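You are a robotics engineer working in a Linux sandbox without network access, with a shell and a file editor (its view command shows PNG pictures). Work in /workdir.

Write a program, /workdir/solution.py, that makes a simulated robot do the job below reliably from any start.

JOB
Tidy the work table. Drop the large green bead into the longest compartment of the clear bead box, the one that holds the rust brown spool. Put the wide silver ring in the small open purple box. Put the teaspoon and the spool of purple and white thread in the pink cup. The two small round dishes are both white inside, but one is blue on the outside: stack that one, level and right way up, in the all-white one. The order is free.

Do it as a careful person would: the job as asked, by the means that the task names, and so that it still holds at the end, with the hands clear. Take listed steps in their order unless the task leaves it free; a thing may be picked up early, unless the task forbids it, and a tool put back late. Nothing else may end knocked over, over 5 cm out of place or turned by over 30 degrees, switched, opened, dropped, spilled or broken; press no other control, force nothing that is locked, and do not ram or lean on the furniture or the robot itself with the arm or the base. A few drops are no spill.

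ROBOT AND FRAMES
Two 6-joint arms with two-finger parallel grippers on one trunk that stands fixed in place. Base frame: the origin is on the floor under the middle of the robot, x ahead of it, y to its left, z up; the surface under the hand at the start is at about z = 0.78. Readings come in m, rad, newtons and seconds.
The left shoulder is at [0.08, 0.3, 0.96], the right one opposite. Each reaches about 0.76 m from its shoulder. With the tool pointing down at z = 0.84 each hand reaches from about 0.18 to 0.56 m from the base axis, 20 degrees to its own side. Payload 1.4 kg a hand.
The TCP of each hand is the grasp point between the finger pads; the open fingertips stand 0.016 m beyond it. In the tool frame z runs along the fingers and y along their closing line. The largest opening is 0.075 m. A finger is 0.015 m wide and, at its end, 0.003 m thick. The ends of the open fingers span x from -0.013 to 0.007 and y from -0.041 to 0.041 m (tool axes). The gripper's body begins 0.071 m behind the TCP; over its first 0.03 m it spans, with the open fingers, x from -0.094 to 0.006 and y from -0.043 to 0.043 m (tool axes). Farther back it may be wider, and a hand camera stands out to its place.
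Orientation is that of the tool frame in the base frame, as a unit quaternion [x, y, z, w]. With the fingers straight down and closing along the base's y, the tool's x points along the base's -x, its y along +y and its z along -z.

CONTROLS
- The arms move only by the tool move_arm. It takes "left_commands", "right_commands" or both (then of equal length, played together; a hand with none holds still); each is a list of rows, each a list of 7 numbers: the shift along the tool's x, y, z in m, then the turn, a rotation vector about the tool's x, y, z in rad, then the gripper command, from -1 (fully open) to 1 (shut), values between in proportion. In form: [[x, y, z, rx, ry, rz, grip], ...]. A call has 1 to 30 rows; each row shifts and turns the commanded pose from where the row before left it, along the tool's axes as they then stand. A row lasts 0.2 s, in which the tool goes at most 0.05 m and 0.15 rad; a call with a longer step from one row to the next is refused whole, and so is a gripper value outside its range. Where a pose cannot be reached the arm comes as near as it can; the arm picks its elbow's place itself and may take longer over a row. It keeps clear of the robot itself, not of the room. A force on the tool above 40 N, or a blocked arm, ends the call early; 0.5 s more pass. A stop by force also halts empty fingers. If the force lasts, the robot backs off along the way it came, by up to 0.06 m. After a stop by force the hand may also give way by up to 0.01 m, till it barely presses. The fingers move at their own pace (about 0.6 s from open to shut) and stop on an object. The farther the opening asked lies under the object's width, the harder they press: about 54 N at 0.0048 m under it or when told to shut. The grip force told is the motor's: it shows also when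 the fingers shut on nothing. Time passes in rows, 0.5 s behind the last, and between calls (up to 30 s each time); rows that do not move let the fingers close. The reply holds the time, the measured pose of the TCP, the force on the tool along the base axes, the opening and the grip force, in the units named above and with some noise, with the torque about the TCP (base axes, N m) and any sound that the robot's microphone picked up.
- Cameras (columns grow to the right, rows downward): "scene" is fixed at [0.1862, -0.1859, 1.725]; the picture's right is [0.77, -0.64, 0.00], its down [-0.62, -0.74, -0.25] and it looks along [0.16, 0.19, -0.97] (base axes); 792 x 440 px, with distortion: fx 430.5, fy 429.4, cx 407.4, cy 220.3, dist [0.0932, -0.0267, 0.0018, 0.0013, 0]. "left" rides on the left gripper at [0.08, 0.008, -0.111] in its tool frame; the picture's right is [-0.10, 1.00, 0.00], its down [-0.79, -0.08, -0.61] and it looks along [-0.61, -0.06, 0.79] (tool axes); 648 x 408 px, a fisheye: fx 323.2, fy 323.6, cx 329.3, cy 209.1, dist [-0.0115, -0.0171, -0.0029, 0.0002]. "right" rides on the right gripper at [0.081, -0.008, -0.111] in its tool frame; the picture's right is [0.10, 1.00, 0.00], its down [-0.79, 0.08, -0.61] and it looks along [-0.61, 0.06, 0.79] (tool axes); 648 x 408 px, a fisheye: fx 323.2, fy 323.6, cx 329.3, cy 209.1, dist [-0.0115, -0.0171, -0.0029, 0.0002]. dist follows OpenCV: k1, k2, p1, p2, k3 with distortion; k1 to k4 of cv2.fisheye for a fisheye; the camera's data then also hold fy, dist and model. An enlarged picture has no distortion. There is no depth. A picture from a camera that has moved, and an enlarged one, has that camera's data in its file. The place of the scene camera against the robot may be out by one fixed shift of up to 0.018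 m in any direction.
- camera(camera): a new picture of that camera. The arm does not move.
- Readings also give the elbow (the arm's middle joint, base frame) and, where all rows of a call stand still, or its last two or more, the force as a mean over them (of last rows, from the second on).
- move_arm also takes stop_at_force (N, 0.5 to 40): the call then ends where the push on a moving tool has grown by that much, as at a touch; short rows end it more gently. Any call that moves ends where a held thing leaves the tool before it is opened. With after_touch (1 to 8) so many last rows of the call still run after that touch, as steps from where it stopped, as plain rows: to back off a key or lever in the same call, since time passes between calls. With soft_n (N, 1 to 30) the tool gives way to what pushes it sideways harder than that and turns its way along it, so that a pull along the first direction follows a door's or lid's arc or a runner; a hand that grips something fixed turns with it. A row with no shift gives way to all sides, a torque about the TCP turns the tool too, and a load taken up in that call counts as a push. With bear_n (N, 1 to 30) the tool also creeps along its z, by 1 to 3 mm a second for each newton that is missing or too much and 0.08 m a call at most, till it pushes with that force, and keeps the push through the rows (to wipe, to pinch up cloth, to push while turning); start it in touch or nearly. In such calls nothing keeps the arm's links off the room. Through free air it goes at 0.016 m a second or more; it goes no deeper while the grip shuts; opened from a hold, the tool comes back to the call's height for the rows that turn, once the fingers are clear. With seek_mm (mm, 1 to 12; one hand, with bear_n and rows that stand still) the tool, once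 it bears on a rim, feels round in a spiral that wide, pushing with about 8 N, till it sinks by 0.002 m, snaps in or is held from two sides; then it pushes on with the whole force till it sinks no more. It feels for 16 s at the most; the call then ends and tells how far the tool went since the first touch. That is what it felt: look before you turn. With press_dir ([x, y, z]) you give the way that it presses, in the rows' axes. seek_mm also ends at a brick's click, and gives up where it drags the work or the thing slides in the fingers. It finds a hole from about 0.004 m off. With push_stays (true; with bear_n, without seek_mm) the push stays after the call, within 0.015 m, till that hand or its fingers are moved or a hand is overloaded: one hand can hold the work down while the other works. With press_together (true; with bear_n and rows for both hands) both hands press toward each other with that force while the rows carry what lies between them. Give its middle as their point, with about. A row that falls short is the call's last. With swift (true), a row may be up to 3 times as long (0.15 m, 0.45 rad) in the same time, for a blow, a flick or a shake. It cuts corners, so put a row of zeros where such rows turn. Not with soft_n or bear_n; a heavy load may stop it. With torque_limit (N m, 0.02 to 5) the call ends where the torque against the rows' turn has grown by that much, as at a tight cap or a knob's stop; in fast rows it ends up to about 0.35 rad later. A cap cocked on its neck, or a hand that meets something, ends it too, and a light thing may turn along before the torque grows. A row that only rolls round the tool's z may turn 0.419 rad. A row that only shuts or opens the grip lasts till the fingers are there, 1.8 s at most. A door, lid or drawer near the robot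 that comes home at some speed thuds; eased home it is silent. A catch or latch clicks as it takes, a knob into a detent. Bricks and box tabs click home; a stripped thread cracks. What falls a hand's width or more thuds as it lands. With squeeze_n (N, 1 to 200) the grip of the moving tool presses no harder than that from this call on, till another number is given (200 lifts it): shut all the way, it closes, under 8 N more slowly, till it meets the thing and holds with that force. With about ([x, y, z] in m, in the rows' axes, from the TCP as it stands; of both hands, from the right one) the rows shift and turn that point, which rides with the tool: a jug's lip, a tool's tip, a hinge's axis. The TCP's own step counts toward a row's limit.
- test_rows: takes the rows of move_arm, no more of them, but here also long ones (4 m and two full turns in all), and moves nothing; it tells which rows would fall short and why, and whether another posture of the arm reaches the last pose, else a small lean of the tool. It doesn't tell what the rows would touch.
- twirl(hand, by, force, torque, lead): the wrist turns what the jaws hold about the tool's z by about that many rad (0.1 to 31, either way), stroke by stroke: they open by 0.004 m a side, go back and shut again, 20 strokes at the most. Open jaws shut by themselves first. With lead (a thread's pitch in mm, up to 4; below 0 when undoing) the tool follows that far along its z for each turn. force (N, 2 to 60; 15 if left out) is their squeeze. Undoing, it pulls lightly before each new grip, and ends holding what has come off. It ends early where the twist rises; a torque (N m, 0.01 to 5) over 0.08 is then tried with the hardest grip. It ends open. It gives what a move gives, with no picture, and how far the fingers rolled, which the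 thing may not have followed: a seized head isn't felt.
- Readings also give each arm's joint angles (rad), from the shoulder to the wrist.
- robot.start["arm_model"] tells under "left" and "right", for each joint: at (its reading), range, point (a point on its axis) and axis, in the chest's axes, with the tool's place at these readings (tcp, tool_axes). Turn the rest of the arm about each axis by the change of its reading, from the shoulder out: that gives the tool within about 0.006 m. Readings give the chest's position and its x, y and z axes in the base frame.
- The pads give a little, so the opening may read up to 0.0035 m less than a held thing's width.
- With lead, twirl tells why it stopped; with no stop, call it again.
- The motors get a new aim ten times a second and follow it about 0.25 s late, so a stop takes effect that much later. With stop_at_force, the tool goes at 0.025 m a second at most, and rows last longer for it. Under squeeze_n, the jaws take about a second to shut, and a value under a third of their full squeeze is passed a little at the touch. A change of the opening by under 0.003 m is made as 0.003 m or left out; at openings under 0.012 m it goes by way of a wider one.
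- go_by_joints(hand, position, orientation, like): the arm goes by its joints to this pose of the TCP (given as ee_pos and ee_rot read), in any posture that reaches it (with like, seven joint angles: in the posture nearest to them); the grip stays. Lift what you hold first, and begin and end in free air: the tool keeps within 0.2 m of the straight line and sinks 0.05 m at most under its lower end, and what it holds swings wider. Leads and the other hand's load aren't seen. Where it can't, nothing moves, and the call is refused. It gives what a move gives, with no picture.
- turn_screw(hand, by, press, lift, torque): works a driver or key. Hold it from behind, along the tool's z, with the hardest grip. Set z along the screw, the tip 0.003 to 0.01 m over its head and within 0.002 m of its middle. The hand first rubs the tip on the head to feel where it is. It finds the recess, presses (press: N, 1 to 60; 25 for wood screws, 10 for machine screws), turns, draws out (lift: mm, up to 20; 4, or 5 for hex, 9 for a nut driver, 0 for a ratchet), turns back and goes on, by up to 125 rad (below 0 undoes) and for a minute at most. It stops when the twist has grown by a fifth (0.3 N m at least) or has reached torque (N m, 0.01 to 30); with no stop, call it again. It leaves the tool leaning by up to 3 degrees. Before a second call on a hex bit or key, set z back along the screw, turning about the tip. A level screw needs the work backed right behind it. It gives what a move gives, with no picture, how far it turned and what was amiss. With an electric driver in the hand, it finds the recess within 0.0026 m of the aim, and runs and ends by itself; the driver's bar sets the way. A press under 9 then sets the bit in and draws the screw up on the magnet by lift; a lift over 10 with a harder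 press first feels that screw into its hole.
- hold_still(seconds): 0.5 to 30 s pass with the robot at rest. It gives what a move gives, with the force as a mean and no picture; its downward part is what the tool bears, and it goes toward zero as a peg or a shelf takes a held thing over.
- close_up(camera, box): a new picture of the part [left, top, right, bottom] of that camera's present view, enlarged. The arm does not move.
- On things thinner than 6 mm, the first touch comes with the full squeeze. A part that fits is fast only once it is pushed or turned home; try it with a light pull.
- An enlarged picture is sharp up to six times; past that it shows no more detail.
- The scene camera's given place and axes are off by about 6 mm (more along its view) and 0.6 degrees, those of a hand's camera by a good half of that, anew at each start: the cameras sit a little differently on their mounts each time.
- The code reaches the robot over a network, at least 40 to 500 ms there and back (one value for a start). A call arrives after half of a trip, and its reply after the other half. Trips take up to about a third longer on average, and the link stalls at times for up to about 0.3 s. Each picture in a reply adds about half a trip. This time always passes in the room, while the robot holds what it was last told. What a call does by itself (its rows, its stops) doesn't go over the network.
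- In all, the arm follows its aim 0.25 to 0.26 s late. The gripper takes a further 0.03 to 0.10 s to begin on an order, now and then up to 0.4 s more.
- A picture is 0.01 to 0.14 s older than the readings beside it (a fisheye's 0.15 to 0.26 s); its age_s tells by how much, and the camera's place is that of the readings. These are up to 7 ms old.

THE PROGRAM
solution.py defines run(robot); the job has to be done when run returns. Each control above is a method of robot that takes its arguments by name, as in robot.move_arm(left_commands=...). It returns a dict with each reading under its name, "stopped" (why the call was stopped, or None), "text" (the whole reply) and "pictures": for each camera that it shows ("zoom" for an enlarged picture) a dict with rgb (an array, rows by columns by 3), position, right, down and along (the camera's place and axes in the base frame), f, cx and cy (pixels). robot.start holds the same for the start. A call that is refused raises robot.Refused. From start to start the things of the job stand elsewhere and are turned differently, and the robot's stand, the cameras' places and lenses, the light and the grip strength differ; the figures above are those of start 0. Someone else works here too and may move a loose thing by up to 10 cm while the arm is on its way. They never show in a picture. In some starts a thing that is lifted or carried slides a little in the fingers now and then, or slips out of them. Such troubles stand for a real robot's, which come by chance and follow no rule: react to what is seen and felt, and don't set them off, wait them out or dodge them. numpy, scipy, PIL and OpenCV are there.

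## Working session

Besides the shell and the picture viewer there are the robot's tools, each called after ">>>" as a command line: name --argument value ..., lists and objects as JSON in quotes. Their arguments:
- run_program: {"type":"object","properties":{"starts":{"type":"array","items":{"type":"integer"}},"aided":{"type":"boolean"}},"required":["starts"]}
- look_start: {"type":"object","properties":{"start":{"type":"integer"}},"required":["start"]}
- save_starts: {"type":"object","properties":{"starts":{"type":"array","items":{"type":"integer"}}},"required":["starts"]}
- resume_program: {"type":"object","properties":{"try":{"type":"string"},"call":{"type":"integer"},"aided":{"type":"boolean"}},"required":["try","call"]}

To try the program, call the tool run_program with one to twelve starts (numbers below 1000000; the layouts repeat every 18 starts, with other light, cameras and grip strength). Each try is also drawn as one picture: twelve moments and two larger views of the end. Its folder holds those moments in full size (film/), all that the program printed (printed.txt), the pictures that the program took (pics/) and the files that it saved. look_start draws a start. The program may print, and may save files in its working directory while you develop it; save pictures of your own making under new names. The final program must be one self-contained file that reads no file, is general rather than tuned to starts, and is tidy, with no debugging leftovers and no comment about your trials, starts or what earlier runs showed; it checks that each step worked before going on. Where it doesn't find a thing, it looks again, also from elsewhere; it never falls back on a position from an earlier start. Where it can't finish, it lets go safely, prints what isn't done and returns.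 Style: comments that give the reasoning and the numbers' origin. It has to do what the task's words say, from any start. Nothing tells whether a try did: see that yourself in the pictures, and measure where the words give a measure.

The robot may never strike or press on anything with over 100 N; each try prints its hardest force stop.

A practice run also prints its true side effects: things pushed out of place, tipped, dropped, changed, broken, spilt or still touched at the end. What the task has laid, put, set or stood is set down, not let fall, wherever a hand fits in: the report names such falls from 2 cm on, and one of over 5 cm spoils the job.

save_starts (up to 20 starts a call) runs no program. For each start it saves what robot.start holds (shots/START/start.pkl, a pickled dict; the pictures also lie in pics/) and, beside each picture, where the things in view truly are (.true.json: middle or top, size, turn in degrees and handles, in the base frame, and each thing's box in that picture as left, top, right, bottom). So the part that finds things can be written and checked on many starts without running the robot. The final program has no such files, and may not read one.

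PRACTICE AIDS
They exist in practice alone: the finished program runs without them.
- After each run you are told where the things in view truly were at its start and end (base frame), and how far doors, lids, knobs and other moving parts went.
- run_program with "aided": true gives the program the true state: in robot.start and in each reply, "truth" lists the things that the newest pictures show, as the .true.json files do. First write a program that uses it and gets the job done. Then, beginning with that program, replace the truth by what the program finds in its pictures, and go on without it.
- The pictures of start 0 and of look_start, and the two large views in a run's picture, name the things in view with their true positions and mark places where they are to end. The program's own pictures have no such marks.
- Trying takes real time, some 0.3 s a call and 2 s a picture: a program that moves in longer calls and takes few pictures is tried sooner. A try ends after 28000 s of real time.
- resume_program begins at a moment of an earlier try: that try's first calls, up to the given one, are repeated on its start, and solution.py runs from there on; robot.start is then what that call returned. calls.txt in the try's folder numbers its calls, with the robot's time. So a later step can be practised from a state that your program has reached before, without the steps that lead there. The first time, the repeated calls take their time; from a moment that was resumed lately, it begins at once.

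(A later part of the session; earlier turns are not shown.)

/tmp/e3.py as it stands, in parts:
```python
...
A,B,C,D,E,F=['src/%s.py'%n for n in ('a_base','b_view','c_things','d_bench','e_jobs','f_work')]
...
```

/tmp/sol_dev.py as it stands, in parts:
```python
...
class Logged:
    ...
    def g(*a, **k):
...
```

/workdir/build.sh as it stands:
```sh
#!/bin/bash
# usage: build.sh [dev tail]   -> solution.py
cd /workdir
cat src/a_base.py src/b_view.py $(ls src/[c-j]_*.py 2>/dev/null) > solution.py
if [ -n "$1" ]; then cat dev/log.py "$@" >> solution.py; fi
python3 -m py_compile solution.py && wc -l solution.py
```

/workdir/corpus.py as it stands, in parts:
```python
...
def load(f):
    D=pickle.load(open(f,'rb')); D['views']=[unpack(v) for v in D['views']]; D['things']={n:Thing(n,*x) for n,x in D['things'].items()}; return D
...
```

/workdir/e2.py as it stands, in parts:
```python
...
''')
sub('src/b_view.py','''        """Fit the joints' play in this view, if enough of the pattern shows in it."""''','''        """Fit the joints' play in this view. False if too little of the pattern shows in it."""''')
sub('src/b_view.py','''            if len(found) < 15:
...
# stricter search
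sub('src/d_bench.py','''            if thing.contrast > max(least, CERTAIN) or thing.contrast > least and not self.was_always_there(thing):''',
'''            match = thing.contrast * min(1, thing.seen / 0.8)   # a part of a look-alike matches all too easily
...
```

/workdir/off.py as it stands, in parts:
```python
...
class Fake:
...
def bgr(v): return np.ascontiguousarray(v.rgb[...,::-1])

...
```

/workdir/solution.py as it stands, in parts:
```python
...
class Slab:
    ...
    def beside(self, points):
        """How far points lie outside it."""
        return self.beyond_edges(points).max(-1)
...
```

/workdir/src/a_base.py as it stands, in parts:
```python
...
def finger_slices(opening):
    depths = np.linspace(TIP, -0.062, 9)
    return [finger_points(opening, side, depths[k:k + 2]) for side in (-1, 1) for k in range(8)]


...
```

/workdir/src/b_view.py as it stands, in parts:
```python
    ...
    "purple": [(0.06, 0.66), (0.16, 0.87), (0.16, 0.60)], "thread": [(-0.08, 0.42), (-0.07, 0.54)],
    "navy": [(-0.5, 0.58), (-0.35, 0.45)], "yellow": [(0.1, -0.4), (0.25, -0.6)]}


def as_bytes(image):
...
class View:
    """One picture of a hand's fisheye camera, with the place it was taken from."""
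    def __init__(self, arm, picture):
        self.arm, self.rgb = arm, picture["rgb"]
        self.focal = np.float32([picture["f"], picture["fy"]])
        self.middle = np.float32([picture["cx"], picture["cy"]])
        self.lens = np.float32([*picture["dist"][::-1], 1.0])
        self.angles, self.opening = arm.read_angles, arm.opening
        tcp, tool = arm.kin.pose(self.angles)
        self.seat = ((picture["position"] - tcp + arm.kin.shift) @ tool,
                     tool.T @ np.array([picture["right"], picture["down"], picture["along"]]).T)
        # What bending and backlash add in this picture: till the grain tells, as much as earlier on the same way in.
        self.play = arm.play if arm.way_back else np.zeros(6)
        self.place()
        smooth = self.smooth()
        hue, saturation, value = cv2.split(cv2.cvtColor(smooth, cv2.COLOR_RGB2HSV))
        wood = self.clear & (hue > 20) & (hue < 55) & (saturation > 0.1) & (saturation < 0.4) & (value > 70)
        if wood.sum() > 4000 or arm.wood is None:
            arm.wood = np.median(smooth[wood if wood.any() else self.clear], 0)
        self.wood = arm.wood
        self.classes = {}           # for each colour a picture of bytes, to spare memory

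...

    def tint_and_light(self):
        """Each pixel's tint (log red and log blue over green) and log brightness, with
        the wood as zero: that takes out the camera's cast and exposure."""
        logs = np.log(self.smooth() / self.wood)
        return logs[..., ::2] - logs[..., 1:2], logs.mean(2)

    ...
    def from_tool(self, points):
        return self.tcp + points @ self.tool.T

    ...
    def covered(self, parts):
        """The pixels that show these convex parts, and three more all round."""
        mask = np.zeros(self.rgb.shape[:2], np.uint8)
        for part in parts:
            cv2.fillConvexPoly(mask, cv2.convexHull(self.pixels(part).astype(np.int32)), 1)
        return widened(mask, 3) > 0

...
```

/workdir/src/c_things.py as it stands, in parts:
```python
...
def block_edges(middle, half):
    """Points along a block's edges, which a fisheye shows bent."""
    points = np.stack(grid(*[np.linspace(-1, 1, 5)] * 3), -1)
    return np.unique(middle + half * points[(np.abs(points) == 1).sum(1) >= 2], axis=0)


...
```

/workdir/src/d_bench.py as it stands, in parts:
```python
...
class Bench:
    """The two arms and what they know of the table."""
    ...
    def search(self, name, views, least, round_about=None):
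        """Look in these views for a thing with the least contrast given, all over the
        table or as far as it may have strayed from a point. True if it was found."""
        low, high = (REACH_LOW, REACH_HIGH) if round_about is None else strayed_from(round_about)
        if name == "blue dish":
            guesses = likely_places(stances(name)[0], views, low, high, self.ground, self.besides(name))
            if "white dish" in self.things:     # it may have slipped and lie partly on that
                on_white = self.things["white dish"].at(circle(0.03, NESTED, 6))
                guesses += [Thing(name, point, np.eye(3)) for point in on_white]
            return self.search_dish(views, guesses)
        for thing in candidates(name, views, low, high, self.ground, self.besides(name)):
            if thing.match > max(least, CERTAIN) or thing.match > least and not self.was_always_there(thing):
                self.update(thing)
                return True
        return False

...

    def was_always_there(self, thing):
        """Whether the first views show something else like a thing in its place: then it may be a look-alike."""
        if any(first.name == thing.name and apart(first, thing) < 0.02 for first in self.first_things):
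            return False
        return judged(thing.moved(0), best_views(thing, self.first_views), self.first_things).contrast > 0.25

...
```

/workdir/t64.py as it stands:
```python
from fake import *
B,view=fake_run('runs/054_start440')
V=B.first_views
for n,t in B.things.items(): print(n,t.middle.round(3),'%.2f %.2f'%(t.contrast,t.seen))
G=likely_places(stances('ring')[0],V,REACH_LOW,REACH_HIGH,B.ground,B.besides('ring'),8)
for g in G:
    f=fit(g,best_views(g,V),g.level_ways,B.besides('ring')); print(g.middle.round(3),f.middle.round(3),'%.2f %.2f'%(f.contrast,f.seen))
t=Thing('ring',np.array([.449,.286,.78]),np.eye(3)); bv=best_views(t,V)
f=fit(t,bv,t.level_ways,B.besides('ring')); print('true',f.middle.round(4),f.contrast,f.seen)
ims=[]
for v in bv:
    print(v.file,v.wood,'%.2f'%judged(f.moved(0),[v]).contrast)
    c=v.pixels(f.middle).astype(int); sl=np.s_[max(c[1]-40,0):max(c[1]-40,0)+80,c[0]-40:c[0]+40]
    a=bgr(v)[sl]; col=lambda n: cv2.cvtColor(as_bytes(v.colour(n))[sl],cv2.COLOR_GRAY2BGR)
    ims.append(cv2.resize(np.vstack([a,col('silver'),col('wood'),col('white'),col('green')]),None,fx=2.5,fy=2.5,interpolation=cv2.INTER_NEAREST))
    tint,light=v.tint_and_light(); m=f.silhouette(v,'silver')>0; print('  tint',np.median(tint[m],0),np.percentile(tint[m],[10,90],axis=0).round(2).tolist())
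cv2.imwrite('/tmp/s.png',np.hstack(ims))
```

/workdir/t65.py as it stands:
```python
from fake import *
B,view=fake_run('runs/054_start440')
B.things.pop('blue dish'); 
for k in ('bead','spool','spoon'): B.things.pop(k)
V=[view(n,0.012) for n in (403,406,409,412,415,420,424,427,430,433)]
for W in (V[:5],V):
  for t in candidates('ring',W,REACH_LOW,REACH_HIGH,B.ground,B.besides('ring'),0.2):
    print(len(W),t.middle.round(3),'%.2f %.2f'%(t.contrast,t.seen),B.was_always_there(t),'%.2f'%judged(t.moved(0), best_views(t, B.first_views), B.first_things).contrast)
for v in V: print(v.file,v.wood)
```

View /tmp/s.png

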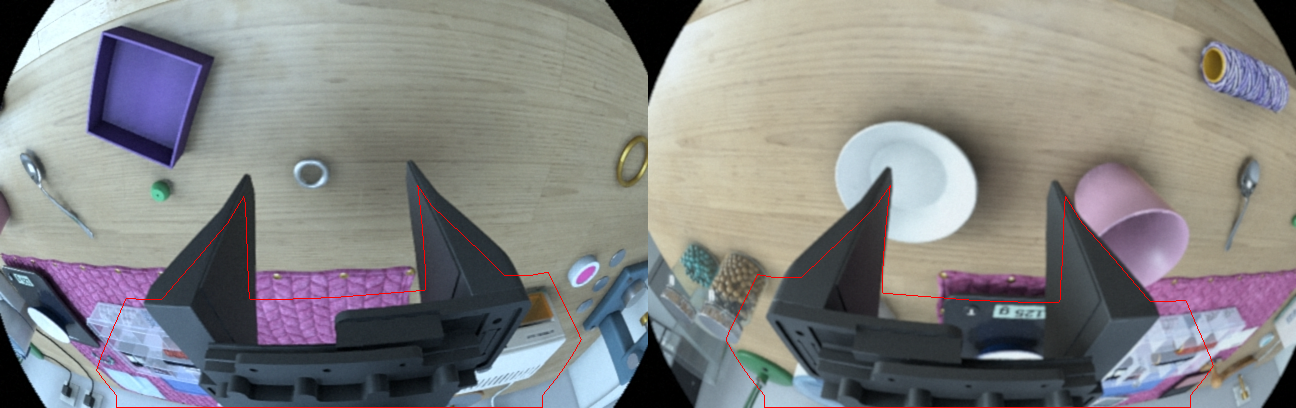

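```bash
cd /workdir; cat > t67.py <<'E'
from fake import *
R=pickle.load(open('/tmp/wood.pkl','rb'))
st=pickle.load(open('shots/440/start.pkl','rb')); B=Bench(Fake(st)); A={a.name:a for a in B.arms}
V={n:View(a,st['pictures'][n]) for n,a in A.items()}
M={n:dict(fingers=v.covered([v.from_tool(p) for p in finger_slices(v.opening)]),
          rail=v.covered([v.from_tool(block_edges([-0.01,0,-0.075],[0.012,0.035,0.003]))]),
          rail2=v.covered([v.from_tool(block_edges([-0.03,0,-0.073],[0.03,0.035,0.002]))])) for n,v in V.items()}
im=bgr(V['left'])
for k,c in zip(M['left'],[(0,0,255),(0,255,0),(255,0,0)]): cv2.drawContours(im,cv2.findContours(M['left'][k].astype(np.uint8),cv2.RETR_LIST,cv2.CHAIN_APPROX_NONE)[0],-1,c,1)
cv2.imwrite('/tmp/s.png',im)
def T(c): l=np.log(c); return l[...,::2]-l[...,1:2]
out={k:[] for k in M['left']}; modes=[]
for r in R:
    files=sorted((f for f in glob.glob(r['d']+'/pics/*'+r['n']+'.png') if not f.split('/')[-1].startswith('000')),key=lambda f:int(f.split('/')[-1].split('_')[0]))
    sm=cv2.GaussianBlur(cv2.imread(files[0])[...,::-1].astype(np.float32),(0,0),.8)+8
    for k in out: out[k].append(T(np.median(sm[M[r['n']][k]],0)))
    modes.append(r['mode'])
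np.set_printoptions(precision=3,suppress=True)
for k in out: d=np.array(modes)-out[k]; print(k,np.mean(out[k],0),d.mean(0),d.std(0),abs(d-d.mean(0)).max(0))
E
python3 t67.py
```

```text
fingers [-0.053  0.048] [ 0.139 -0.212] [0.025 0.017] [0.074 0.061]
rail [-0.075  0.052] [ 0.161 -0.216] [0.015 0.017] [0.04  0.046]
rail2 [-0.075  0.052] [ 0.161 -0.216] [0.015 0.017] [0.042 0.042]
```

View /tmp/s.png

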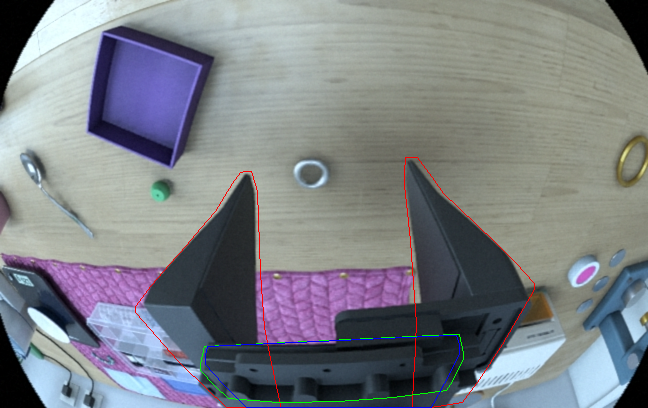

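```bash
cd /workdir; sed -i "s/out\[k\].append(T(np.median(sm\[M\[r\['n'\]\]\[k\]\],0)))/out[k].append(T(np.mean(sm[M[r['n']][k]],0)))/" t67.py; python3 t67.py
```

```text
fingers [-0.014  0.055] [ 0.1   -0.219] [0.029 0.021] [0.064 0.063]
rail [-0.055  0.089] [ 0.141 -0.253] [0.036 0.029] [0.138 0.08 ]
rail2 [-0.057  0.088] [ 0.143 -0.252] [0.035 0.028] [0.127 0.075]
```

```bash
cd /workdir; sed -i "s/out\[k\].append(T(np.mean(sm\[M\[r\['n'\]\]\[k\]\],0)))/out[k].append(np.median(T(sm[M[r['n']][k]]),0))/" t67.py; python3 t67.py
```

```text
fingers [-0.062  0.05 ] [ 0.148 -0.214] [0.016 0.014] [0.042 0.043]
rail [-0.084  0.06 ] [ 0.17  -0.224] [0.009 0.01 ] [0.037 0.038]
rail2 [-0.085  0.06 ] [ 0.171 -0.225] [0.009 0.009] [0.035 0.035]
```

```bash
cd /workdir; python3 - <<'E'
p='src/b_view.py'; s=open(p).read()
old=s[s.index("        smooth = self.smooth()\n        hue, sat"):s.index("        self.classes = {}           #")]
s=s.replace(old,"        self.wood = arm.wood = self.wood_colour()\n")
s=s.replace('''    def tint_and_light(self):
        """Each pixel's''','''    def wood_colour(self):
        """The table's colour in this picture, or in the last one if little of it shows. Wood is picked by its
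        hue once the camera's cast is taken out; that is told by the hand's rail, which is always in sight."""
        smooth = self.smooth()
        rail = smooth[self.covered([self.from_tool(block_edges([-0.03, 0, -0.073], [0.03, 0.035, 0.002]))])]
        cast = np.median(rail / rail[:, 1:2], 0) / RAIL_COLOUR
        hue, saturation, value = cv2.split(cv2.cvtColor(smooth / cast, cv2.COLOR_RGB2HSV))
        wood = self.clear & (hue > 20) & (hue < 55) & (saturation > 0.1) & (saturation < 0.4) & (value > 70)
        if wood.sum() < 4000 and self.arm.wood is not None:
            return self.arm.wood
        return np.median(smooth[wood if wood.any() else self.clear], 0)

    def tint_and_light(self):
        """Each pixel's''')
s=s.replace('''"yellow": [(0.1, -0.4), (0.25, -0.6)]}
''','''"yellow": [(0.1, -0.4), (0.25, -0.6)]}
RAIL_COLOUR = np.float32([0.92, 1.0, 1.06])     # the hand's slate grey, over its green, in a camera without cast
''')
open(p,'w').write(s)
E
cat > t68.py <<'E'
from fake import *
import re, multiprocessing as mp
cv2.setNumThreads(1)
R=pickle.load(open('/tmp/wood.pkl','rb'))
st=pickle.load(open('shots/440/start.pkl','rb')); B=Bench(Fake(st)); A={a.name:a for a in B.arms}
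V={n:View(a,st['pictures'][n]) for n,a in A.items()}
def T(c): l=np.log(c); return l[...,::2]-l[...,1:2]
def job(r):
    files=sorted((f for f in glob.glob(r['d']+'/pics/*'+r['n']+'.png') if not f.split('/')[-1].startswith('000')),key=lambda f:int(f.split('/')[-1].split('_')[0]))
    v=V[r['n']]; v.arm.wood=None; old=None; out=[]
    for f in files[:11:2]+files[11::2][:12]:
        v.rgb=cv2.imread(f)[...,::-1].copy(); v.arm.wood=new=v.wood_colour(); sm=v.smooth()
        hue,sat,val=cv2.split(cv2.cvtColor(sm,cv2.COLOR_RGB2HSV)); g=v.clear&(hue>20)&(hue<55)&(sat>.1)&(sat<.4)&(val>70)
        if g.sum()>4000 or old is None: old=np.median(sm[g],0)
        out.append([*T(new)-r['mode'],*T(old)-r['mode'],np.log(new/old).mean()])
    return np.array(out)
with mp.Pool(2) as p: O=p.map(job,R)
np.set_printoptions(precision=3,suppress=True,linewidth=150)
a=np.concatenate(O); print(len(a),a.mean(0),a.std(0)); print('pct',np.percentile(np.abs(a),[50,95,99,99.9,100],axis=0))
for k in np.argsort([-np.abs(o[:,:4]).max() for o in O])[:12]: print(R[k]['d'],R[k]['n'],np.abs(O[k]).max(0),np.median(O[k],0))
E
time python3 t68.py
```

```text
3810 [-0.002  0.007 -0.002  0.008  0.004] [0.008 0.015 0.012 0.017 0.058]
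pct [[0.005 0.01  0.006 0.011 0.002]
 [0.017 0.034 0.022 0.039 0.107]
 [0.023 0.043 0.041 0.054 0.286]
 [0.03  0.052 0.085 0.091 0.485]
 [0.042 0.056 0.086 0.247 0.653]]
runs/054_start440 left [0.01  0.02  0.086 0.247 0.485] [-0.001  0.011  0.081 -0.055  0.358]
runs/036_start164 left [0.02  0.035 0.083 0.124 0.165] [-0.001 -0.001 -0.008  0.013 -0.01 ]
runs/043_start417 left [0.023 0.045 0.077 0.101 0.349] [-0.014  0.025 -0.017  0.038 -0.005]
runs/037_start307 left [0.02  0.039 0.063 0.089 0.206] [-0.006  0.011 -0.007  0.021 -0.001]
runs/030_start92 left [0.018 0.034 0.054 0.083 0.089] [-0.002  0.005 -0.003  0.009 -0.001]
runs/037_start306 left [0.024 0.042 0.049 0.074 0.325] [-0.008  0.012 -0.01   0.02  -0.003]
runs/052_start426 left [0.021 0.044 0.037 0.065 0.234] [-0.005  0.015 -0.009  0.027 -0.001]
runs/053_start432 left [0.024 0.048 0.031 0.065 0.264] [-0.011  0.021 -0.014  0.023 -0.002]
runs/042_start313 left [0.023 0.042 0.038 0.064 0.075] [-0.005  0.013 -0.005  0.015 -0.001]
runs/031_start111 left [0.028 0.056 0.03  0.062 0.052] [-0.002  0.013 -0.004  0.02  -0.003]
runs/029_start70 left [0.021 0.044 0.031 0.06  0.228] [-0.015  0.035 -0.02   0.034 -0.007]
runs/038_start317 left [0.024 0.033 0.041 0.059 0.305] [-0.009  0.017 -0.015  0.029 -0.004]
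real	0m42.212s
user	1m10.017s
sys	0m7.199s
```

```bash
cd /workdir; rm -f runs/054_start440/cal.pkl; time python3 t64.py; python3 t65.py
```

```text
cup [ 0.457 -0.186  0.817] 0.91 1.00
purple box [0.369 0.164 0.793] 0.85 1.00
bead box [0.733 0.05  0.803] 0.74 1.00
bead [0.458 0.149 0.787] 0.97 1.00
spool [ 0.32  -0.095  0.799] 0.84 1.00
blue dish [ 0.707 -0.235  0.83 ] 0.89 1.00
white dish [ 0.455 -0.352  0.792] 0.87 1.00
spoon [ 0.456 -0.009  0.787] 0.68 1.00
ring [0.45  0.286 0.785] 0.63 1.00
[0.45  0.286 0.785] [0.45  0.286 0.785] 0.63 1.00
[ 0.6  -0.22  0.81] [ 0.603 -0.221  0.81 ] 0.34 1.00
[ 0.6   -0.252  0.81 ] [ 0.602 -0.25   0.81 ] 0.31 1.00
[0.652 0.45  0.785] [0.671 0.453 0.785] 0.34 1.00
[ 0.602 -0.234  0.81 ] [ 0.603 -0.233  0.81 ] 0.25 1.00
[ 0.598 -0.3    0.81 ] [ 0.594 -0.301  0.81 ] 0.28 1.00
[0.768 0.256 0.789] [0.771 0.266 0.789] 0.29 1.00
[ 0.412 -0.026  0.785] [ 0.414 -0.026  0.785] 0.35 0.76
true [0.4505 0.2856 0.7845] 0.6342222796694273 1.0
runs/054_start440/pics/007_left.png [168.52759 172.21245 157.86278] 0.62
  tint [-0.08952092  0.13712376] [[-0.11, 0.09], [-0.05, 0.17]]
runs/054_start440/pics/027_left.png [166.44139 170.8483  161.08821] 0.55
  tint [-0.08698993  0.11888449] [[-0.1, 0.08], [-0.06, 0.14]]
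runs/054_start440/pics/004_left.png [173.29256 177.61168 165.06764] 0.67
  tint [-0.08678775  0.12311704] [[-0.11, 0.08], [-0.05, 0.15]]
runs/054_start440/pics/010_left.png [169.37617 172.67145 158.50113] 0.62
  tint [-0.08347769  0.12555462] [[-0.11, 0.08], [-0.05, 0.16]]
runs/054_start440/pics/022_left.png [161.09213 165.3162  153.71808] 0.67
  tint [-0.07352045  0.11229949] [[-0.09, 0.05], [-0.04, 0.13]]
5 [0.451 0.286 0.785] 0.63 1.00 False 0.44
5 [0.17  0.169 0.785] 0.55 1.00 True 0.33
5 [0.665 0.452 0.785] 0.37 1.00 True 0.35
10 [0.451 0.286 0.785] 0.54 1.00 False 0.44
10 [ 0.6   -0.219  0.81 ] 0.42 1.00 True 0.31
10 [ 0.6   -0.228  0.81 ] 0.36 1.00 False 0.21
runs/054_start440/pics/403_left.png [166.2207  169.69363 156.11981]
runs/054_start440/pics/406_left.png [175.77463 178.97261 165.50478]
runs/054_start440/pics/409_left.png [210.16597 217.15009 205.50282]
runs/054_start440/pics/412_left.png [198.37167 206.02274 196.72878]
runs/054_start440/pics/415_left.png [179.87163 184.23087 171.51172]
runs/054_start440/pics/420_right.png [199.96806 190.94331 167.43431]
runs/054_start440/pics/424_right.png [168.50009 159.50555 139.10332]
runs/054_start440/pics/427_right.png [185.75508 176.96356 154.2646 ]
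runs/054_start440/pics/430_right.png [182.26141 173.92496 151.99228]
runs/054_start440/pics/433_right.png [171.24129 163.61581 143.32951]
real	0m32.874s
user	0m34.873s
sys	0m1.302s
```

```bash
cd /workdir; python3 - <<'E'
p='src/d_bench.py'; s=open(p).read()
s=s.replace("not self.was_always_there(thing)","not self.may_be_look_alike(thing)")
s=s.replace('''    def was_always_there(self, thing):
        """Whether the first views show something else like a thing in its place: then it may be a look-alike."""
''','''    def may_be_look_alike(self, thing):
        """Whether the first views show something else like a thing in its place, or it is on
        the scale, whose changing digits can look like bare metal."""
        if self.scale is not None and self.scale.beside(thing.middle) < 0:
            return True
''')
open(p,'w').write(s)
E
sed -i 's/was_always_there/may_be_look_alike/' t65.py; python3 t65.py | head -6; ./build.sh; python3 unused.py; awk 'length>120' solution.py; cp solution.py clean_055.py; cp -r src src_bak_055
```

```text
5 [0.451 0.286 0.785] 0.63 1.00 False 0.44
5 [0.17  0.169 0.785] 0.55 1.00 True 0.33
5 [0.665 0.452 0.785] 0.37 1.00 True 0.35
10 [0.451 0.286 0.785] 0.54 1.00 False 0.44
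10 [ 0.6   -0.219  0.81 ] 0.42 1.00 True 0.31
10 [ 0.6   -0.228  0.81 ] 0.36 1.00 True 0.21
2214 solution.py
def run 2197
arg grasps thing 1587
arg places bench 1590
arg places arm 1590
arg places held 1590
arg least_score bench 1593
arg in_hand bench 1597
arg in_hand arm 1597
arg in_hand view 1597
arg in_hand beside 1597
arg resting bench 1612
arg resting views 1612
arg places arm 1624
arg places arm 1663
arg places arm 1695
arg in_hand bench 1702
arg in_hand beside 1702
arg places arm 1755
arg in_hand view 1838
longest 120 0
```

>>> run_program --starts '[440,444,445,446,447,448]'

```text
start 440: the program ran to its end; ended at 541 s after 277 calls; force stops 0; side effects: none; picture: runs/056_start440/film.png
truly, at the start (base frame, m): large green ceramic bead middle [0.456, 0.15, 0.787], turned -104.0 degrees; long cell of the bead box top [0.71, 0.05, 0.786], turned -90.0 degrees; wide silver ring middle [0.449, 0.286, 0.783], turned 88.0 degrees; flat bracelet box middle [0.366, 0.165, 0.793], turned -30.0 degrees; bead spoon middle [0.454, -0.008, 0.787], turned -157.0 degrees; weighing cup middle [0.455, -0.184, 0.818], turned -174.0 degrees; spool of purple and white waxed thread middle [0.318, -0.095, 0.799], turned -86.0 degrees; dish for finished pieces middle [0.708, -0.235, 0.814], turned -90.0 degrees; trinket dish middle [0.452, -0.351, 0.792], turned 107.0 degrees; bead scale tare button middle [0.604, -0.29, 0.803], slid to -0.0 (shut 0.0, open 0.002); start key of the ultrasonic cleaner middle [0.633, -0.44, 0.831], slid to -0.0 (shut 0.0, open 0.002); bead scale middle [0.69, -0.235, 0.793], turned -90.0 degrees; silver flower link middle [0.661, 0.157, 0.787], turned -10.0 degrees; silver flower link middle [0.659, 0.149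, 0.789], turned -114.0 degrees; start key of the UV lamp middle [0.665, 0.475, 0.869], slid to -0.0 (shut 0.0, open 0.002); silver flower link middle [0.658, 0.135, 0.787], turned -48.0 degrees
truly, at the end (base frame, m): large green ceramic bead middle [0.716, -0.001, 0.795], turned -100.0 degrees; long cell of the bead box top [0.71, 0.05, 0.786], turned -90.0 degrees; wide silver ring middle [0.364, 0.167, 0.786], turned 149.0 degrees; flat bracelet box middle [0.366, 0.165, 0.793], turned -30.0 degrees; bead spoon middle [0.471, -0.217, 0.85], turned 118.0 degrees; weighing cup middle [0.455, -0.184, 0.818], turned -174.0 degrees; spool of purple and white waxed thread middle [0.45, -0.179, 0.829], turned -152.0 degrees; dish for finished pieces middle [0.455, -0.351, 0.803], turned -112.0 degrees; trinket dish middle [0.451, -0.35, 0.792], turned 109.0 degrees; brass bangle middle [0.43, 0.65, 0.784], turned -90.0 degrees; lid middle [0.615, -0.59, 0.874], turned -90.0 degrees; jar of wooden beads middle [0.615, -0.59, 0.829], turned -90.0 degrees; lid middle [0.615, -0.685, 0.874], turned -90.0 degrees; start key of the ultrasonic cleaner middle [0.633, -0.44, 0.831], slid to -0.0 (shut 0.0, open 0.002); mould of pink resin gel middle [0.605, 0.65, 0.788], turned -90.0 degrees; start key of the UV lamp middle [0.665, 0.475, 0.869], slid to -0.0 (shut 0.0, open 0.002)
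truly, parts that move: bead scale tare button slides from 0 (shut) to 2 (open) mm: -0 at the start, -0 to -0 on the way, -0 at the end; start key of the ultrasonic cleaner slides from 0 (shut) to 2 (open) mm: -0 at the start, -0 to -0 on the way, -0 at the end; start key of the UV lamp slides from 0 (shut) to 2 (open) mm: -0 at the start, -0 to -0 on the way, -0 at the end; lid of the ultrasonic cleaner turns from 0 (shut) to 102 (open) degrees: -0 at the start, -0 to -0 on the way, -0 at the end; tray of the UV lamp slides from 0 (shut) to 92 (open) mm: 0 at the start, 0 to 0 on the way, 0 at the end
The bead is in the bead box.
The ring is in the purple box.
The blue dish is in the white dish.
The spool is in the cup.
The spoon is in the cup.

start 444: the program ran to its end; ended at 476 s after 256 calls; force stops 0; side effects: none; picture: runs/056_start444/film.png
truly, at the start (base frame, m): large green ceramic bead middle [0.451, 0.171, 0.787], turned -69.0 degrees; long cell of the bead box top [0.61, 0.1, 0.786], turned -90.0 degrees; wide silver ring middle [0.323, 0.247, 0.783], turned -140.0 degrees; flat bracelet box middle [0.355, 0.168, 0.793], turned 62.0 degrees; bead spoon middle [0.372, 0.057, 0.787], turned -171.0 degrees; weighing cup middle [0.407, -0.092, 0.818], turned -142.0 degrees; spool of purple and white waxed thread middle [0.279, -0.033, 0.799], turned 144.0 degrees; dish for finished pieces middle [0.608, -0.185, 0.814], turned -90.0 degrees; trinket dish middle [0.369, -0.382, 0.792], turned 109.0 degrees; bead scale tare button middle [0.504, -0.24, 0.803], slid to -0.0 (shut 0.0, open 0.002); start key of the ultrasonic cleaner middle [0.533, -0.39, 0.831], slid to -0.0 (shut 0.0, open 0.002); silver flower link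 middle [0.561, 0.207, 0.787], turned -10.0 degrees; silver flower link middle [0.559, 0.199, 0.789], turned -114.0 degrees; silver flower link middle [0.572, 0.206, 0.788], turned -42.0 degrees; silver flower link middle [0.558, 0.185, 0.787], turned -48.0 degrees; silver flower link middle [0.569, 0.195, 0.788], turned -70.0 degrees
truly, at the end (base frame, m): large green ceramic bead middle [0.611, 0.039, 0.793], turned 26.0 degrees; long cell of the bead box top [0.61, 0.1, 0.786], turned -90.0 degrees; wide silver ring middle [0.354, 0.169, 0.786], turned 168.0 degrees; flat bracelet box middle [0.355, 0.168, 0.793], turned 62.0 degrees; bead spoon middle [0.395, -0.125, 0.851], turned 85.0 degrees; weighing cup middle [0.407, -0.092, 0.818], turned -142.0 degrees; spool of purple and white waxed thread middle [0.409, -0.087, 0.829], turned -112.0 degrees; dish for finished pieces middle [0.369, -0.386, 0.803], turned -135.0 degrees; trinket dish middle [0.369, -0.382, 0.792], turned 109.0 degrees; lid middle [0.515, -0.54, 0.874], turned -90.0 degrees; lid middle [0.515, -0.635, 0.874], turned -90.0 degrees; jar of wooden beads middle [0.515, -0.54, 0.829], turned -90.0 degrees; jar of turquoise glass beads middle [0.515, -0.635, 0.829], turned -90.0 degrees; start key of the ultrasonic cleaner middle [0.533, -0.39, 0.831], slid to -0.0 (shut 0.0, open 0.002); lid of the ultrasonic cleaner middle [0.629, -0.39, 0.89], turned to -0.0 degrees (shut 0.0, open 102.0); ultrasonic cleaner middle [0.616, -0.39, 0.833], turned -90.0 degrees
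truly, parts that move: bead scale tare button slides from 0 (shut) to 2 (open) mm: -0 at the start, -0 to -0 on the way, -0 at the end; start key of the ultrasonic cleaner slides from 0 (shut) to 2 (open) mm: -0 at the start, -0 to -0 on the way, -0 at the end; lid of the ultrasonic cleaner turns from 0 (shut) to 102 (open) degrees: -0 at the start, -0 to -0 on the way, -0 at the end; start key of the UV lamp slides from 0 (shut) to 2 (open) mm: -0 at the start, -0 to -0 on the way, -0 at the end; tray of the UV lamp slides from 0 (shut) to 92 (open) mm: 0 at the start, 0 to 0 on the way, 0 at the end
The bead is in the bead box.
The ring is in the purple box.
The blue dish is in the white dish.
The spool is in the cup.
The spoon is in the cup.

start 445: the program ran to its end; ended at 433 s after 248 calls; force stops 0; side effects: none; picture: runs/056_start445/film.png
truly, at the start (base frame, m): large green ceramic bead middle [0.592, 0.038, 0.787], turned 128.0 degrees; long cell of the bead box top [0.76, 0.1, 0.786], turned -90.0 degrees; wide silver ring middle [0.583, 0.325, 0.783], turned 5.0 degrees; flat bracelet box middle [0.433, 0.162, 0.793], turned 172.0 degrees; bead spoon middle [0.436, 0.055, 0.787], turned -20.0 degrees; weighing cup middle [0.494, -0.125, 0.818], turned -9.0 degrees; spool of purple and white waxed thread middle [0.399, -0.017, 0.799], turned -176.0 degrees; dish for finished pieces middle [0.758, -0.185, 0.814], turned -90.0 degrees; trinket dish middle [0.463, -0.292, 0.792], turned -112.0 degrees; bead scale tare button middle [0.654, -0.24, 0.803], slid to -0.0 (shut 0.0, open 0.002); start key of the ultrasonic cleaner middle [0.683, -0.39, 0.831], slid to -0.0 (shut 0.0, open 0.002); silver flower link middle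 [0.709, 0.199, 0.789], turned -114.0 degrees; silver flower link middle [0.722, 0.206, 0.788], turned -42.0 degrees; lid middle [0.665, -0.54, 0.874], turned -90.0 degrees; jar of wooden beads middle [0.665, -0.54, 0.829], turned -90.0 degrees; bead scale middle [0.74, -0.185, 0.793], turned -90.0 degrees
truly, at the end (base frame, m): large green ceramic bead middle [0.767, 0.021, 0.795], turned -43.0 degrees; long cell of the bead box top [0.76, 0.1, 0.786], turned -90.0 degrees; wide silver ring middle [0.433, 0.162, 0.786], turned 1.0 degrees; flat bracelet box middle [0.433, 0.162, 0.793], turned 172.0 degrees; bead spoon middle [0.473, -0.124, 0.854], turned 171.0 degrees; weighing cup middle [0.494, -0.125, 0.818], turned -9.0 degrees; spool of purple and white waxed thread middle [0.498, -0.125, 0.829], turned -11.0 degrees; dish for finished pieces middle [0.468, -0.291, 0.803], turned -77.0 degrees; trinket dish middle [0.463, -0.292, 0.792], turned -112.0 degrees; brass bangle middle [0.48, 0.7, 0.784], turned -90.0 degrees; lid middle [0.665, -0.54, 0.874], turned -90.0 degrees; lid middle [0.665, -0.635, 0.874], turned -90.0 degrees; jar of wooden beads middle [0.665, -0.54, 0.829], turned -90.0 degrees
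truly, parts that move: bead scale tare button slides from 0 (shut) to 2 (open) mm: -0 at the start, -0 to -0 on the way, -0 at the end; start key of the ultrasonic cleaner slides from 0 (shut) to 2 (open) mm: -0 at the start, -0 to -0 on the way, -0 at the end; start key of the UV lamp slides from 0 (shut) to 2 (open) mm: -0 at the start, -0 to -0 on the way, -0 at the end; lid of the ultrasonic cleaner turns from 0 (shut) to 102 (open) degrees: -0 at the start, -0 to -0 on the way, -0 at the end; tray of the UV lamp slides from 0 (shut) to 92 (open) mm: 0 at the start, 0 to 0 on the way, 0 at the end
The bead is in the bead box.
The ring is in the purple box.
The blue dish is in the white dish.
The spool is in the cup.
The spoon is in the cup.

start 446: the program ran to its end; ended at 608 s after 319 calls; force stops 0; side effects: none; picture: runs/056_start446/film.png
truly, at the start (base frame, m): large green ceramic bead middle [0.487, 0.258, 0.787], turned 49.0 degrees; long cell of the bead box top [0.71, 0.1, 0.786], turned -90.0 degrees; wide silver ring middle [0.481, 0.342, 0.783], turned -96.0 degrees; flat bracelet box middle [0.368, 0.238, 0.793], turned -141.0 degrees; bead spoon middle [0.333, 0.055, 0.787], turned -116.0 degrees; weighing cup middle [0.504, -0.018, 0.818], turned 162.0 degrees; spool of purple and white waxed thread middle [0.342, -0.162, 0.799], turned -157.0 degrees; dish for finished pieces middle [0.708, -0.185, 0.814], turned -90.0 degrees; trinket dish middle [0.41, -0.343, 0.792], turned -133.0 degrees; bead scale tare button middle [0.604, -0.24, 0.803], slid to -0.0 (shut 0.0, open 0.002); start key of the ultrasonic cleaner middle [0.633, -0.39, 0.831], slid to -0.0 (shut 0.0, open 0.002); silver flower link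 middle [0.659, 0.199, 0.789], turned -114.0 degrees; silver flower link middle [0.658, 0.185, 0.787], turned -48.0 degrees; silver flower link middle [0.672, 0.206, 0.788], turned -42.0 degrees; silver flower link middle [0.669, 0.195, 0.788], turned -70.0 degrees; lid middle [0.615, -0.54, 0.874], turned -90.0 degrees
truly, at the end (base frame, m): large green ceramic bead middle [0.709, 0.025, 0.795], turned 91.0 degrees; long cell of the bead box top [0.71, 0.1, 0.786], turned -90.0 degrees; wide silver ring middle [0.366, 0.238, 0.786], turned -60.0 degrees; flat bracelet box middle [0.368, 0.238, 0.793], turned -141.0 degrees; bead spoon middle [0.529, -0.033, 0.853], turned 146.0 degrees; weighing cup middle [0.504, -0.018, 0.818], turned 162.0 degrees; spool of purple and white waxed thread middle [0.502, -0.019, 0.829], turned 33.0 degrees; dish for finished pieces middle [0.41, -0.347, 0.803], turned 164.0 degrees; trinket dish middle [0.41, -0.343, 0.792], turned -133.0 degrees; brass bangle middle [0.43, 0.7, 0.784], turned -90.0 degrees; lid middle [0.615, -0.54, 0.874], turned -90.0 degrees; lid middle [0.615, -0.635, 0.874], turned -90.0 degrees; jar of wooden beads middle [0.615, -0.54, 0.829], turned -90.0 degrees; jar of turquoise glass beads middle [0.615, -0.635, 0.829], turned -90.0 degrees; start key of the ultrasonic cleaner middle [0.633, -0.39, 0.831], slid to -0.0 (shut 0.0, open 0.002); start key of the UV lamp middle [0.665, 0.525, 0.869], slid to -0.0 (shut 0.0, open 0.002)
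truly, parts that move: bead scale tare button slides from 0 (shut) to 2 (open) mm: -0 at the start, -0 to -0 on the way, -0 at the end; start key of the ultrasonic cleaner slides from 0 (shut) to 2 (open) mm: -0 at the start, -0 to -0 on the way, -0 at the end; lid of the ultrasonic cleaner turns from 0 (shut) to 102 (open) degrees: -0 at the start, -0 to -0 on the way, -0 at the end; start key of the UV lamp slides from 0 (shut) to 2 (open) mm: -0 at the start, -0 to -0 on the way, -0 at the end; tray of the UV lamp slides from 0 (shut) to 92 (open) mm: 0 at the start, 0 to 0 on the way, 0 at the end
Setback with the blue dish: the right arm was stopped: stopped in row 10 (right hand): the held thing left the tool; the commanded pose is now the measured one.
Setback with the spool: the right arm was stopped: stopped in row 8 (right hand): the held thing left the tool; the commanded pose is now the measured one.
The bead is in the bead box.
The ring is in the purple box.
The blue dish is in the white dish.
The spool is in the cup.
The spoon is in the cup.

start 447: the program ran to its end; ended at 468 s after 272 calls; force stops 0; side effects: none; picture: runs/056_start447/film.png
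truly, at the start (base frame, m): large green ceramic bead middle [0.514, 0.074, 0.787], turned -24.0 degrees; long cell of the bead box top [0.71, 0.1, 0.786], turned -90.0 degrees; wide silver ring middle [0.378, 0.309, 0.783], turned 52.0 degrees; flat bracelet box middle [0.395, 0.224, 0.793], turned 94.0 degrees; bead spoon middle [0.47, 0.104, 0.787], turned -90.0 degrees; weighing cup middle [0.386, 0.006, 0.818], turned 154.0 degrees; spool of purple and white waxed thread middle [0.423, -0.129, 0.799], turned 178.0 degrees; dish for finished pieces middle [0.708, -0.185, 0.814], turned -90.0 degrees; trinket dish middle [0.374, -0.335, 0.792], turned 14.0 degrees; bead scale tare button middle [0.604, -0.24, 0.803], slid to -0.0 (shut 0.0, open 0.002); start key of the ultrasonic cleaner middle [0.633, -0.39, 0.831], slid to -0.0 (shut 0.0, open 0.002); silver flower link middle [0.659, 0.199, 0.789], turned -114.0 degrees; silver flower link middle [0.658, 0.185, 0.787], turned -48.0 degrees; silver flower link middle [0.672, 0.206, 0.788], turned -42.0 degrees; silver flower link middle [0.669, 0.195, 0.788], turned -70.0 degrees; lid middle [0.615, -0.54, 0.874], turned -90.0 degrees
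truly, at the end (base frame, m): large green ceramic bead middle [0.712, 0.049, 0.793], turned 0.0 degrees; long cell of the bead box top [0.71, 0.1, 0.786], turned -90.0 degrees; wide silver ring middle [0.397, 0.224, 0.786], turned -127.0 degrees; flat bracelet box middle [0.395, 0.224, 0.793], turned 94.0 degrees; bead spoon middle [0.383, -0.028, 0.851], turned 92.0 degrees; weighing cup middle [0.386, 0.006, 0.818], turned 154.0 degrees; spool of purple and white waxed thread middle [0.389, 0.009, 0.829], turned 125.0 degrees; dish for finished pieces middle [0.374, -0.338, 0.803], turned -168.0 degrees; trinket dish middle [0.373, -0.333, 0.792], turned 13.0 degrees; brass bangle middle [0.43, 0.7, 0.784], turned -90.0 degrees; lid middle [0.615, -0.54, 0.874], turned -90.0 degrees; lid middle [0.615, -0.635, 0.874], turned -90.0 degrees; jar of wooden beads middle [0.615, -0.54, 0.829], turned -90.0 degrees; jar of turquoise glass beads middle [0.615, -0.635, 0.829], turned -90.0 degrees; start key of the UV lamp middle [0.665, 0.525, 0.869], slid to -0.0 (shut 0.0, open 0.002); mould of pink resin gel middle [0.605, 0.7, 0.788], turned -90.0 degrees
truly, parts that move: bead scale tare button slides from 0 (shut) to 2 (open) mm: -0 at the start, -0 to -0 on the way, -0 at the end; start key of the ultrasonic cleaner slides from 0 (shut) to 2 (open) mm: -0 at the start, -0 to -0 on the way, -0 at the end; lid of the ultrasonic cleaner turns from 0 (shut) to 102 (open) degrees: -0 at the start, -0 to -0 on the way, -0 at the end; start key of the UV lamp slides from 0 (shut) to 2 (open) mm: -0 at the start, -0 to -0 on the way, -0 at the end
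The bead is in the bead box.
The ring is in the purple box.
The blue dish is in the white dish.
The spool is in the cup.
The spoon is in the cup.

start 448: the program ran to its end; ended at 415 s after 259 calls; force stops 0; side effects: none; picture: runs/056_start448/film.png
truly, at the start (base frame, m): large green ceramic bead middle [0.383, -0.016, 0.787], turned -50.0 degrees; long cell of the bead box top [0.61, 0.05, 0.786], turned -90.0 degrees; wide silver ring middle [0.324, 0.167, 0.783], turned -6.0 degrees; flat bracelet box middle [0.244, 0.176, 0.793], turned -98.0 degrees; bead spoon middle [0.228, 0.013, 0.787], turned 84.0 degrees; weighing cup middle [0.371, -0.103, 0.818], turned 13.0 degrees; spool of purple and white waxed thread middle [0.259, -0.117, 0.799], turned 135.0 degrees; dish for finished pieces middle [0.608, -0.235, 0.814], turned -90.0 degrees; trinket dish middle [0.26, -0.262, 0.792], turned 37.0 degrees; bead scale tare button middle [0.504, -0.29, 0.803], slid to -0.0 (shut 0.0, open 0.002); bead scale middle [0.59, -0.235, 0.793], turned -90.0 degrees; silver flower link middle [0.559, 0.149, 0.789], turned -114.0 degrees; start key of the UV lamp middle [0.565, 0.475, 0.869], slid to -0.0 (shut 0.0, open 0.002); silver flower link middle [0.572, 0.156, 0.788], turned -42.0 degrees; silver flower link middle [0.558, 0.135, 0.787], turned -48.0 degrees; silver flower link middle [0.569, 0.145, 0.788], turned -70.0 degrees
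truly, at the end (base frame, m): large green ceramic bead middle [0.616, -0.011, 0.793], turned -133.0 degrees; long cell of the bead box top [0.61, 0.05, 0.786], turned -90.0 degrees; wide silver ring middle [0.243, 0.176, 0.786], turned -6.0 degrees; flat bracelet box middle [0.244, 0.176, 0.793], turned -98.0 degrees; bead spoon middle [0.371, -0.136, 0.853], turned 86.0 degrees; weighing cup middle [0.371, -0.105, 0.818], turned 13.0 degrees; spool of purple and white waxed thread middle [0.368, -0.102, 0.829], turned 72.0 degrees; dish for finished pieces middle [0.259, -0.259, 0.803], turned 10.0 degrees; trinket dish middle [0.261, -0.264, 0.792], turned 38.0 degrees; brass bangle middle [0.33, 0.65, 0.784], turned -90.0 degrees; start key of the ultrasonic cleaner middle [0.533, -0.44, 0.831], slid to -0.0 (shut 0.0, open 0.002); start key of the UV lamp middle [0.565, 0.475, 0.869], slid to -0.0 (shut 0.0, open 0.002); mould of pink resin gel middle [0.505, 0.65, 0.788], turned -90.0 degrees; jar of turquoise glass beads middle [0.515, -0.685, 0.829], turned -90.0 degrees; tray of the UV lamp middle [0.565, 0.515, 0.802], slid to 0.0 (shut 0.0, open 0.092); UV resin lamp middle [0.595, 0.515, 0.824], turned -90.0 degrees
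truly, parts that move: bead scale tare button slides from 0 (shut) to 2 (open) mm: -0 at the start, -0 to -0 on the way, -0 at the end; start key of the UV lamp slides from 0 (shut) to 2 (open) mm: -0 at the start, -0 to -0 on the way, -0 at the end; lid of the ultrasonic cleaner turns from 0 (shut) to 102 (open) degrees: -0 at the start, -0 to -0 on the way, -0 at the end; start key of the ultrasonic cleaner slides from 0 (shut) to 2 (open) mm: -0 at the start, -0 to -0 on the way, -0 at the end; tray of the UV lamp slides from 0 (shut) to 92 (open) mm: 0 at the start, 0 to 0 on the way, 0 at the end
Setback with the blue dish: the blue dish is not where it was.
The bead is in the bead box.
The ring is in the purple box.
The blue dish is in the white dish.
The spool is in the cup.
The spoon is in the cup.
```

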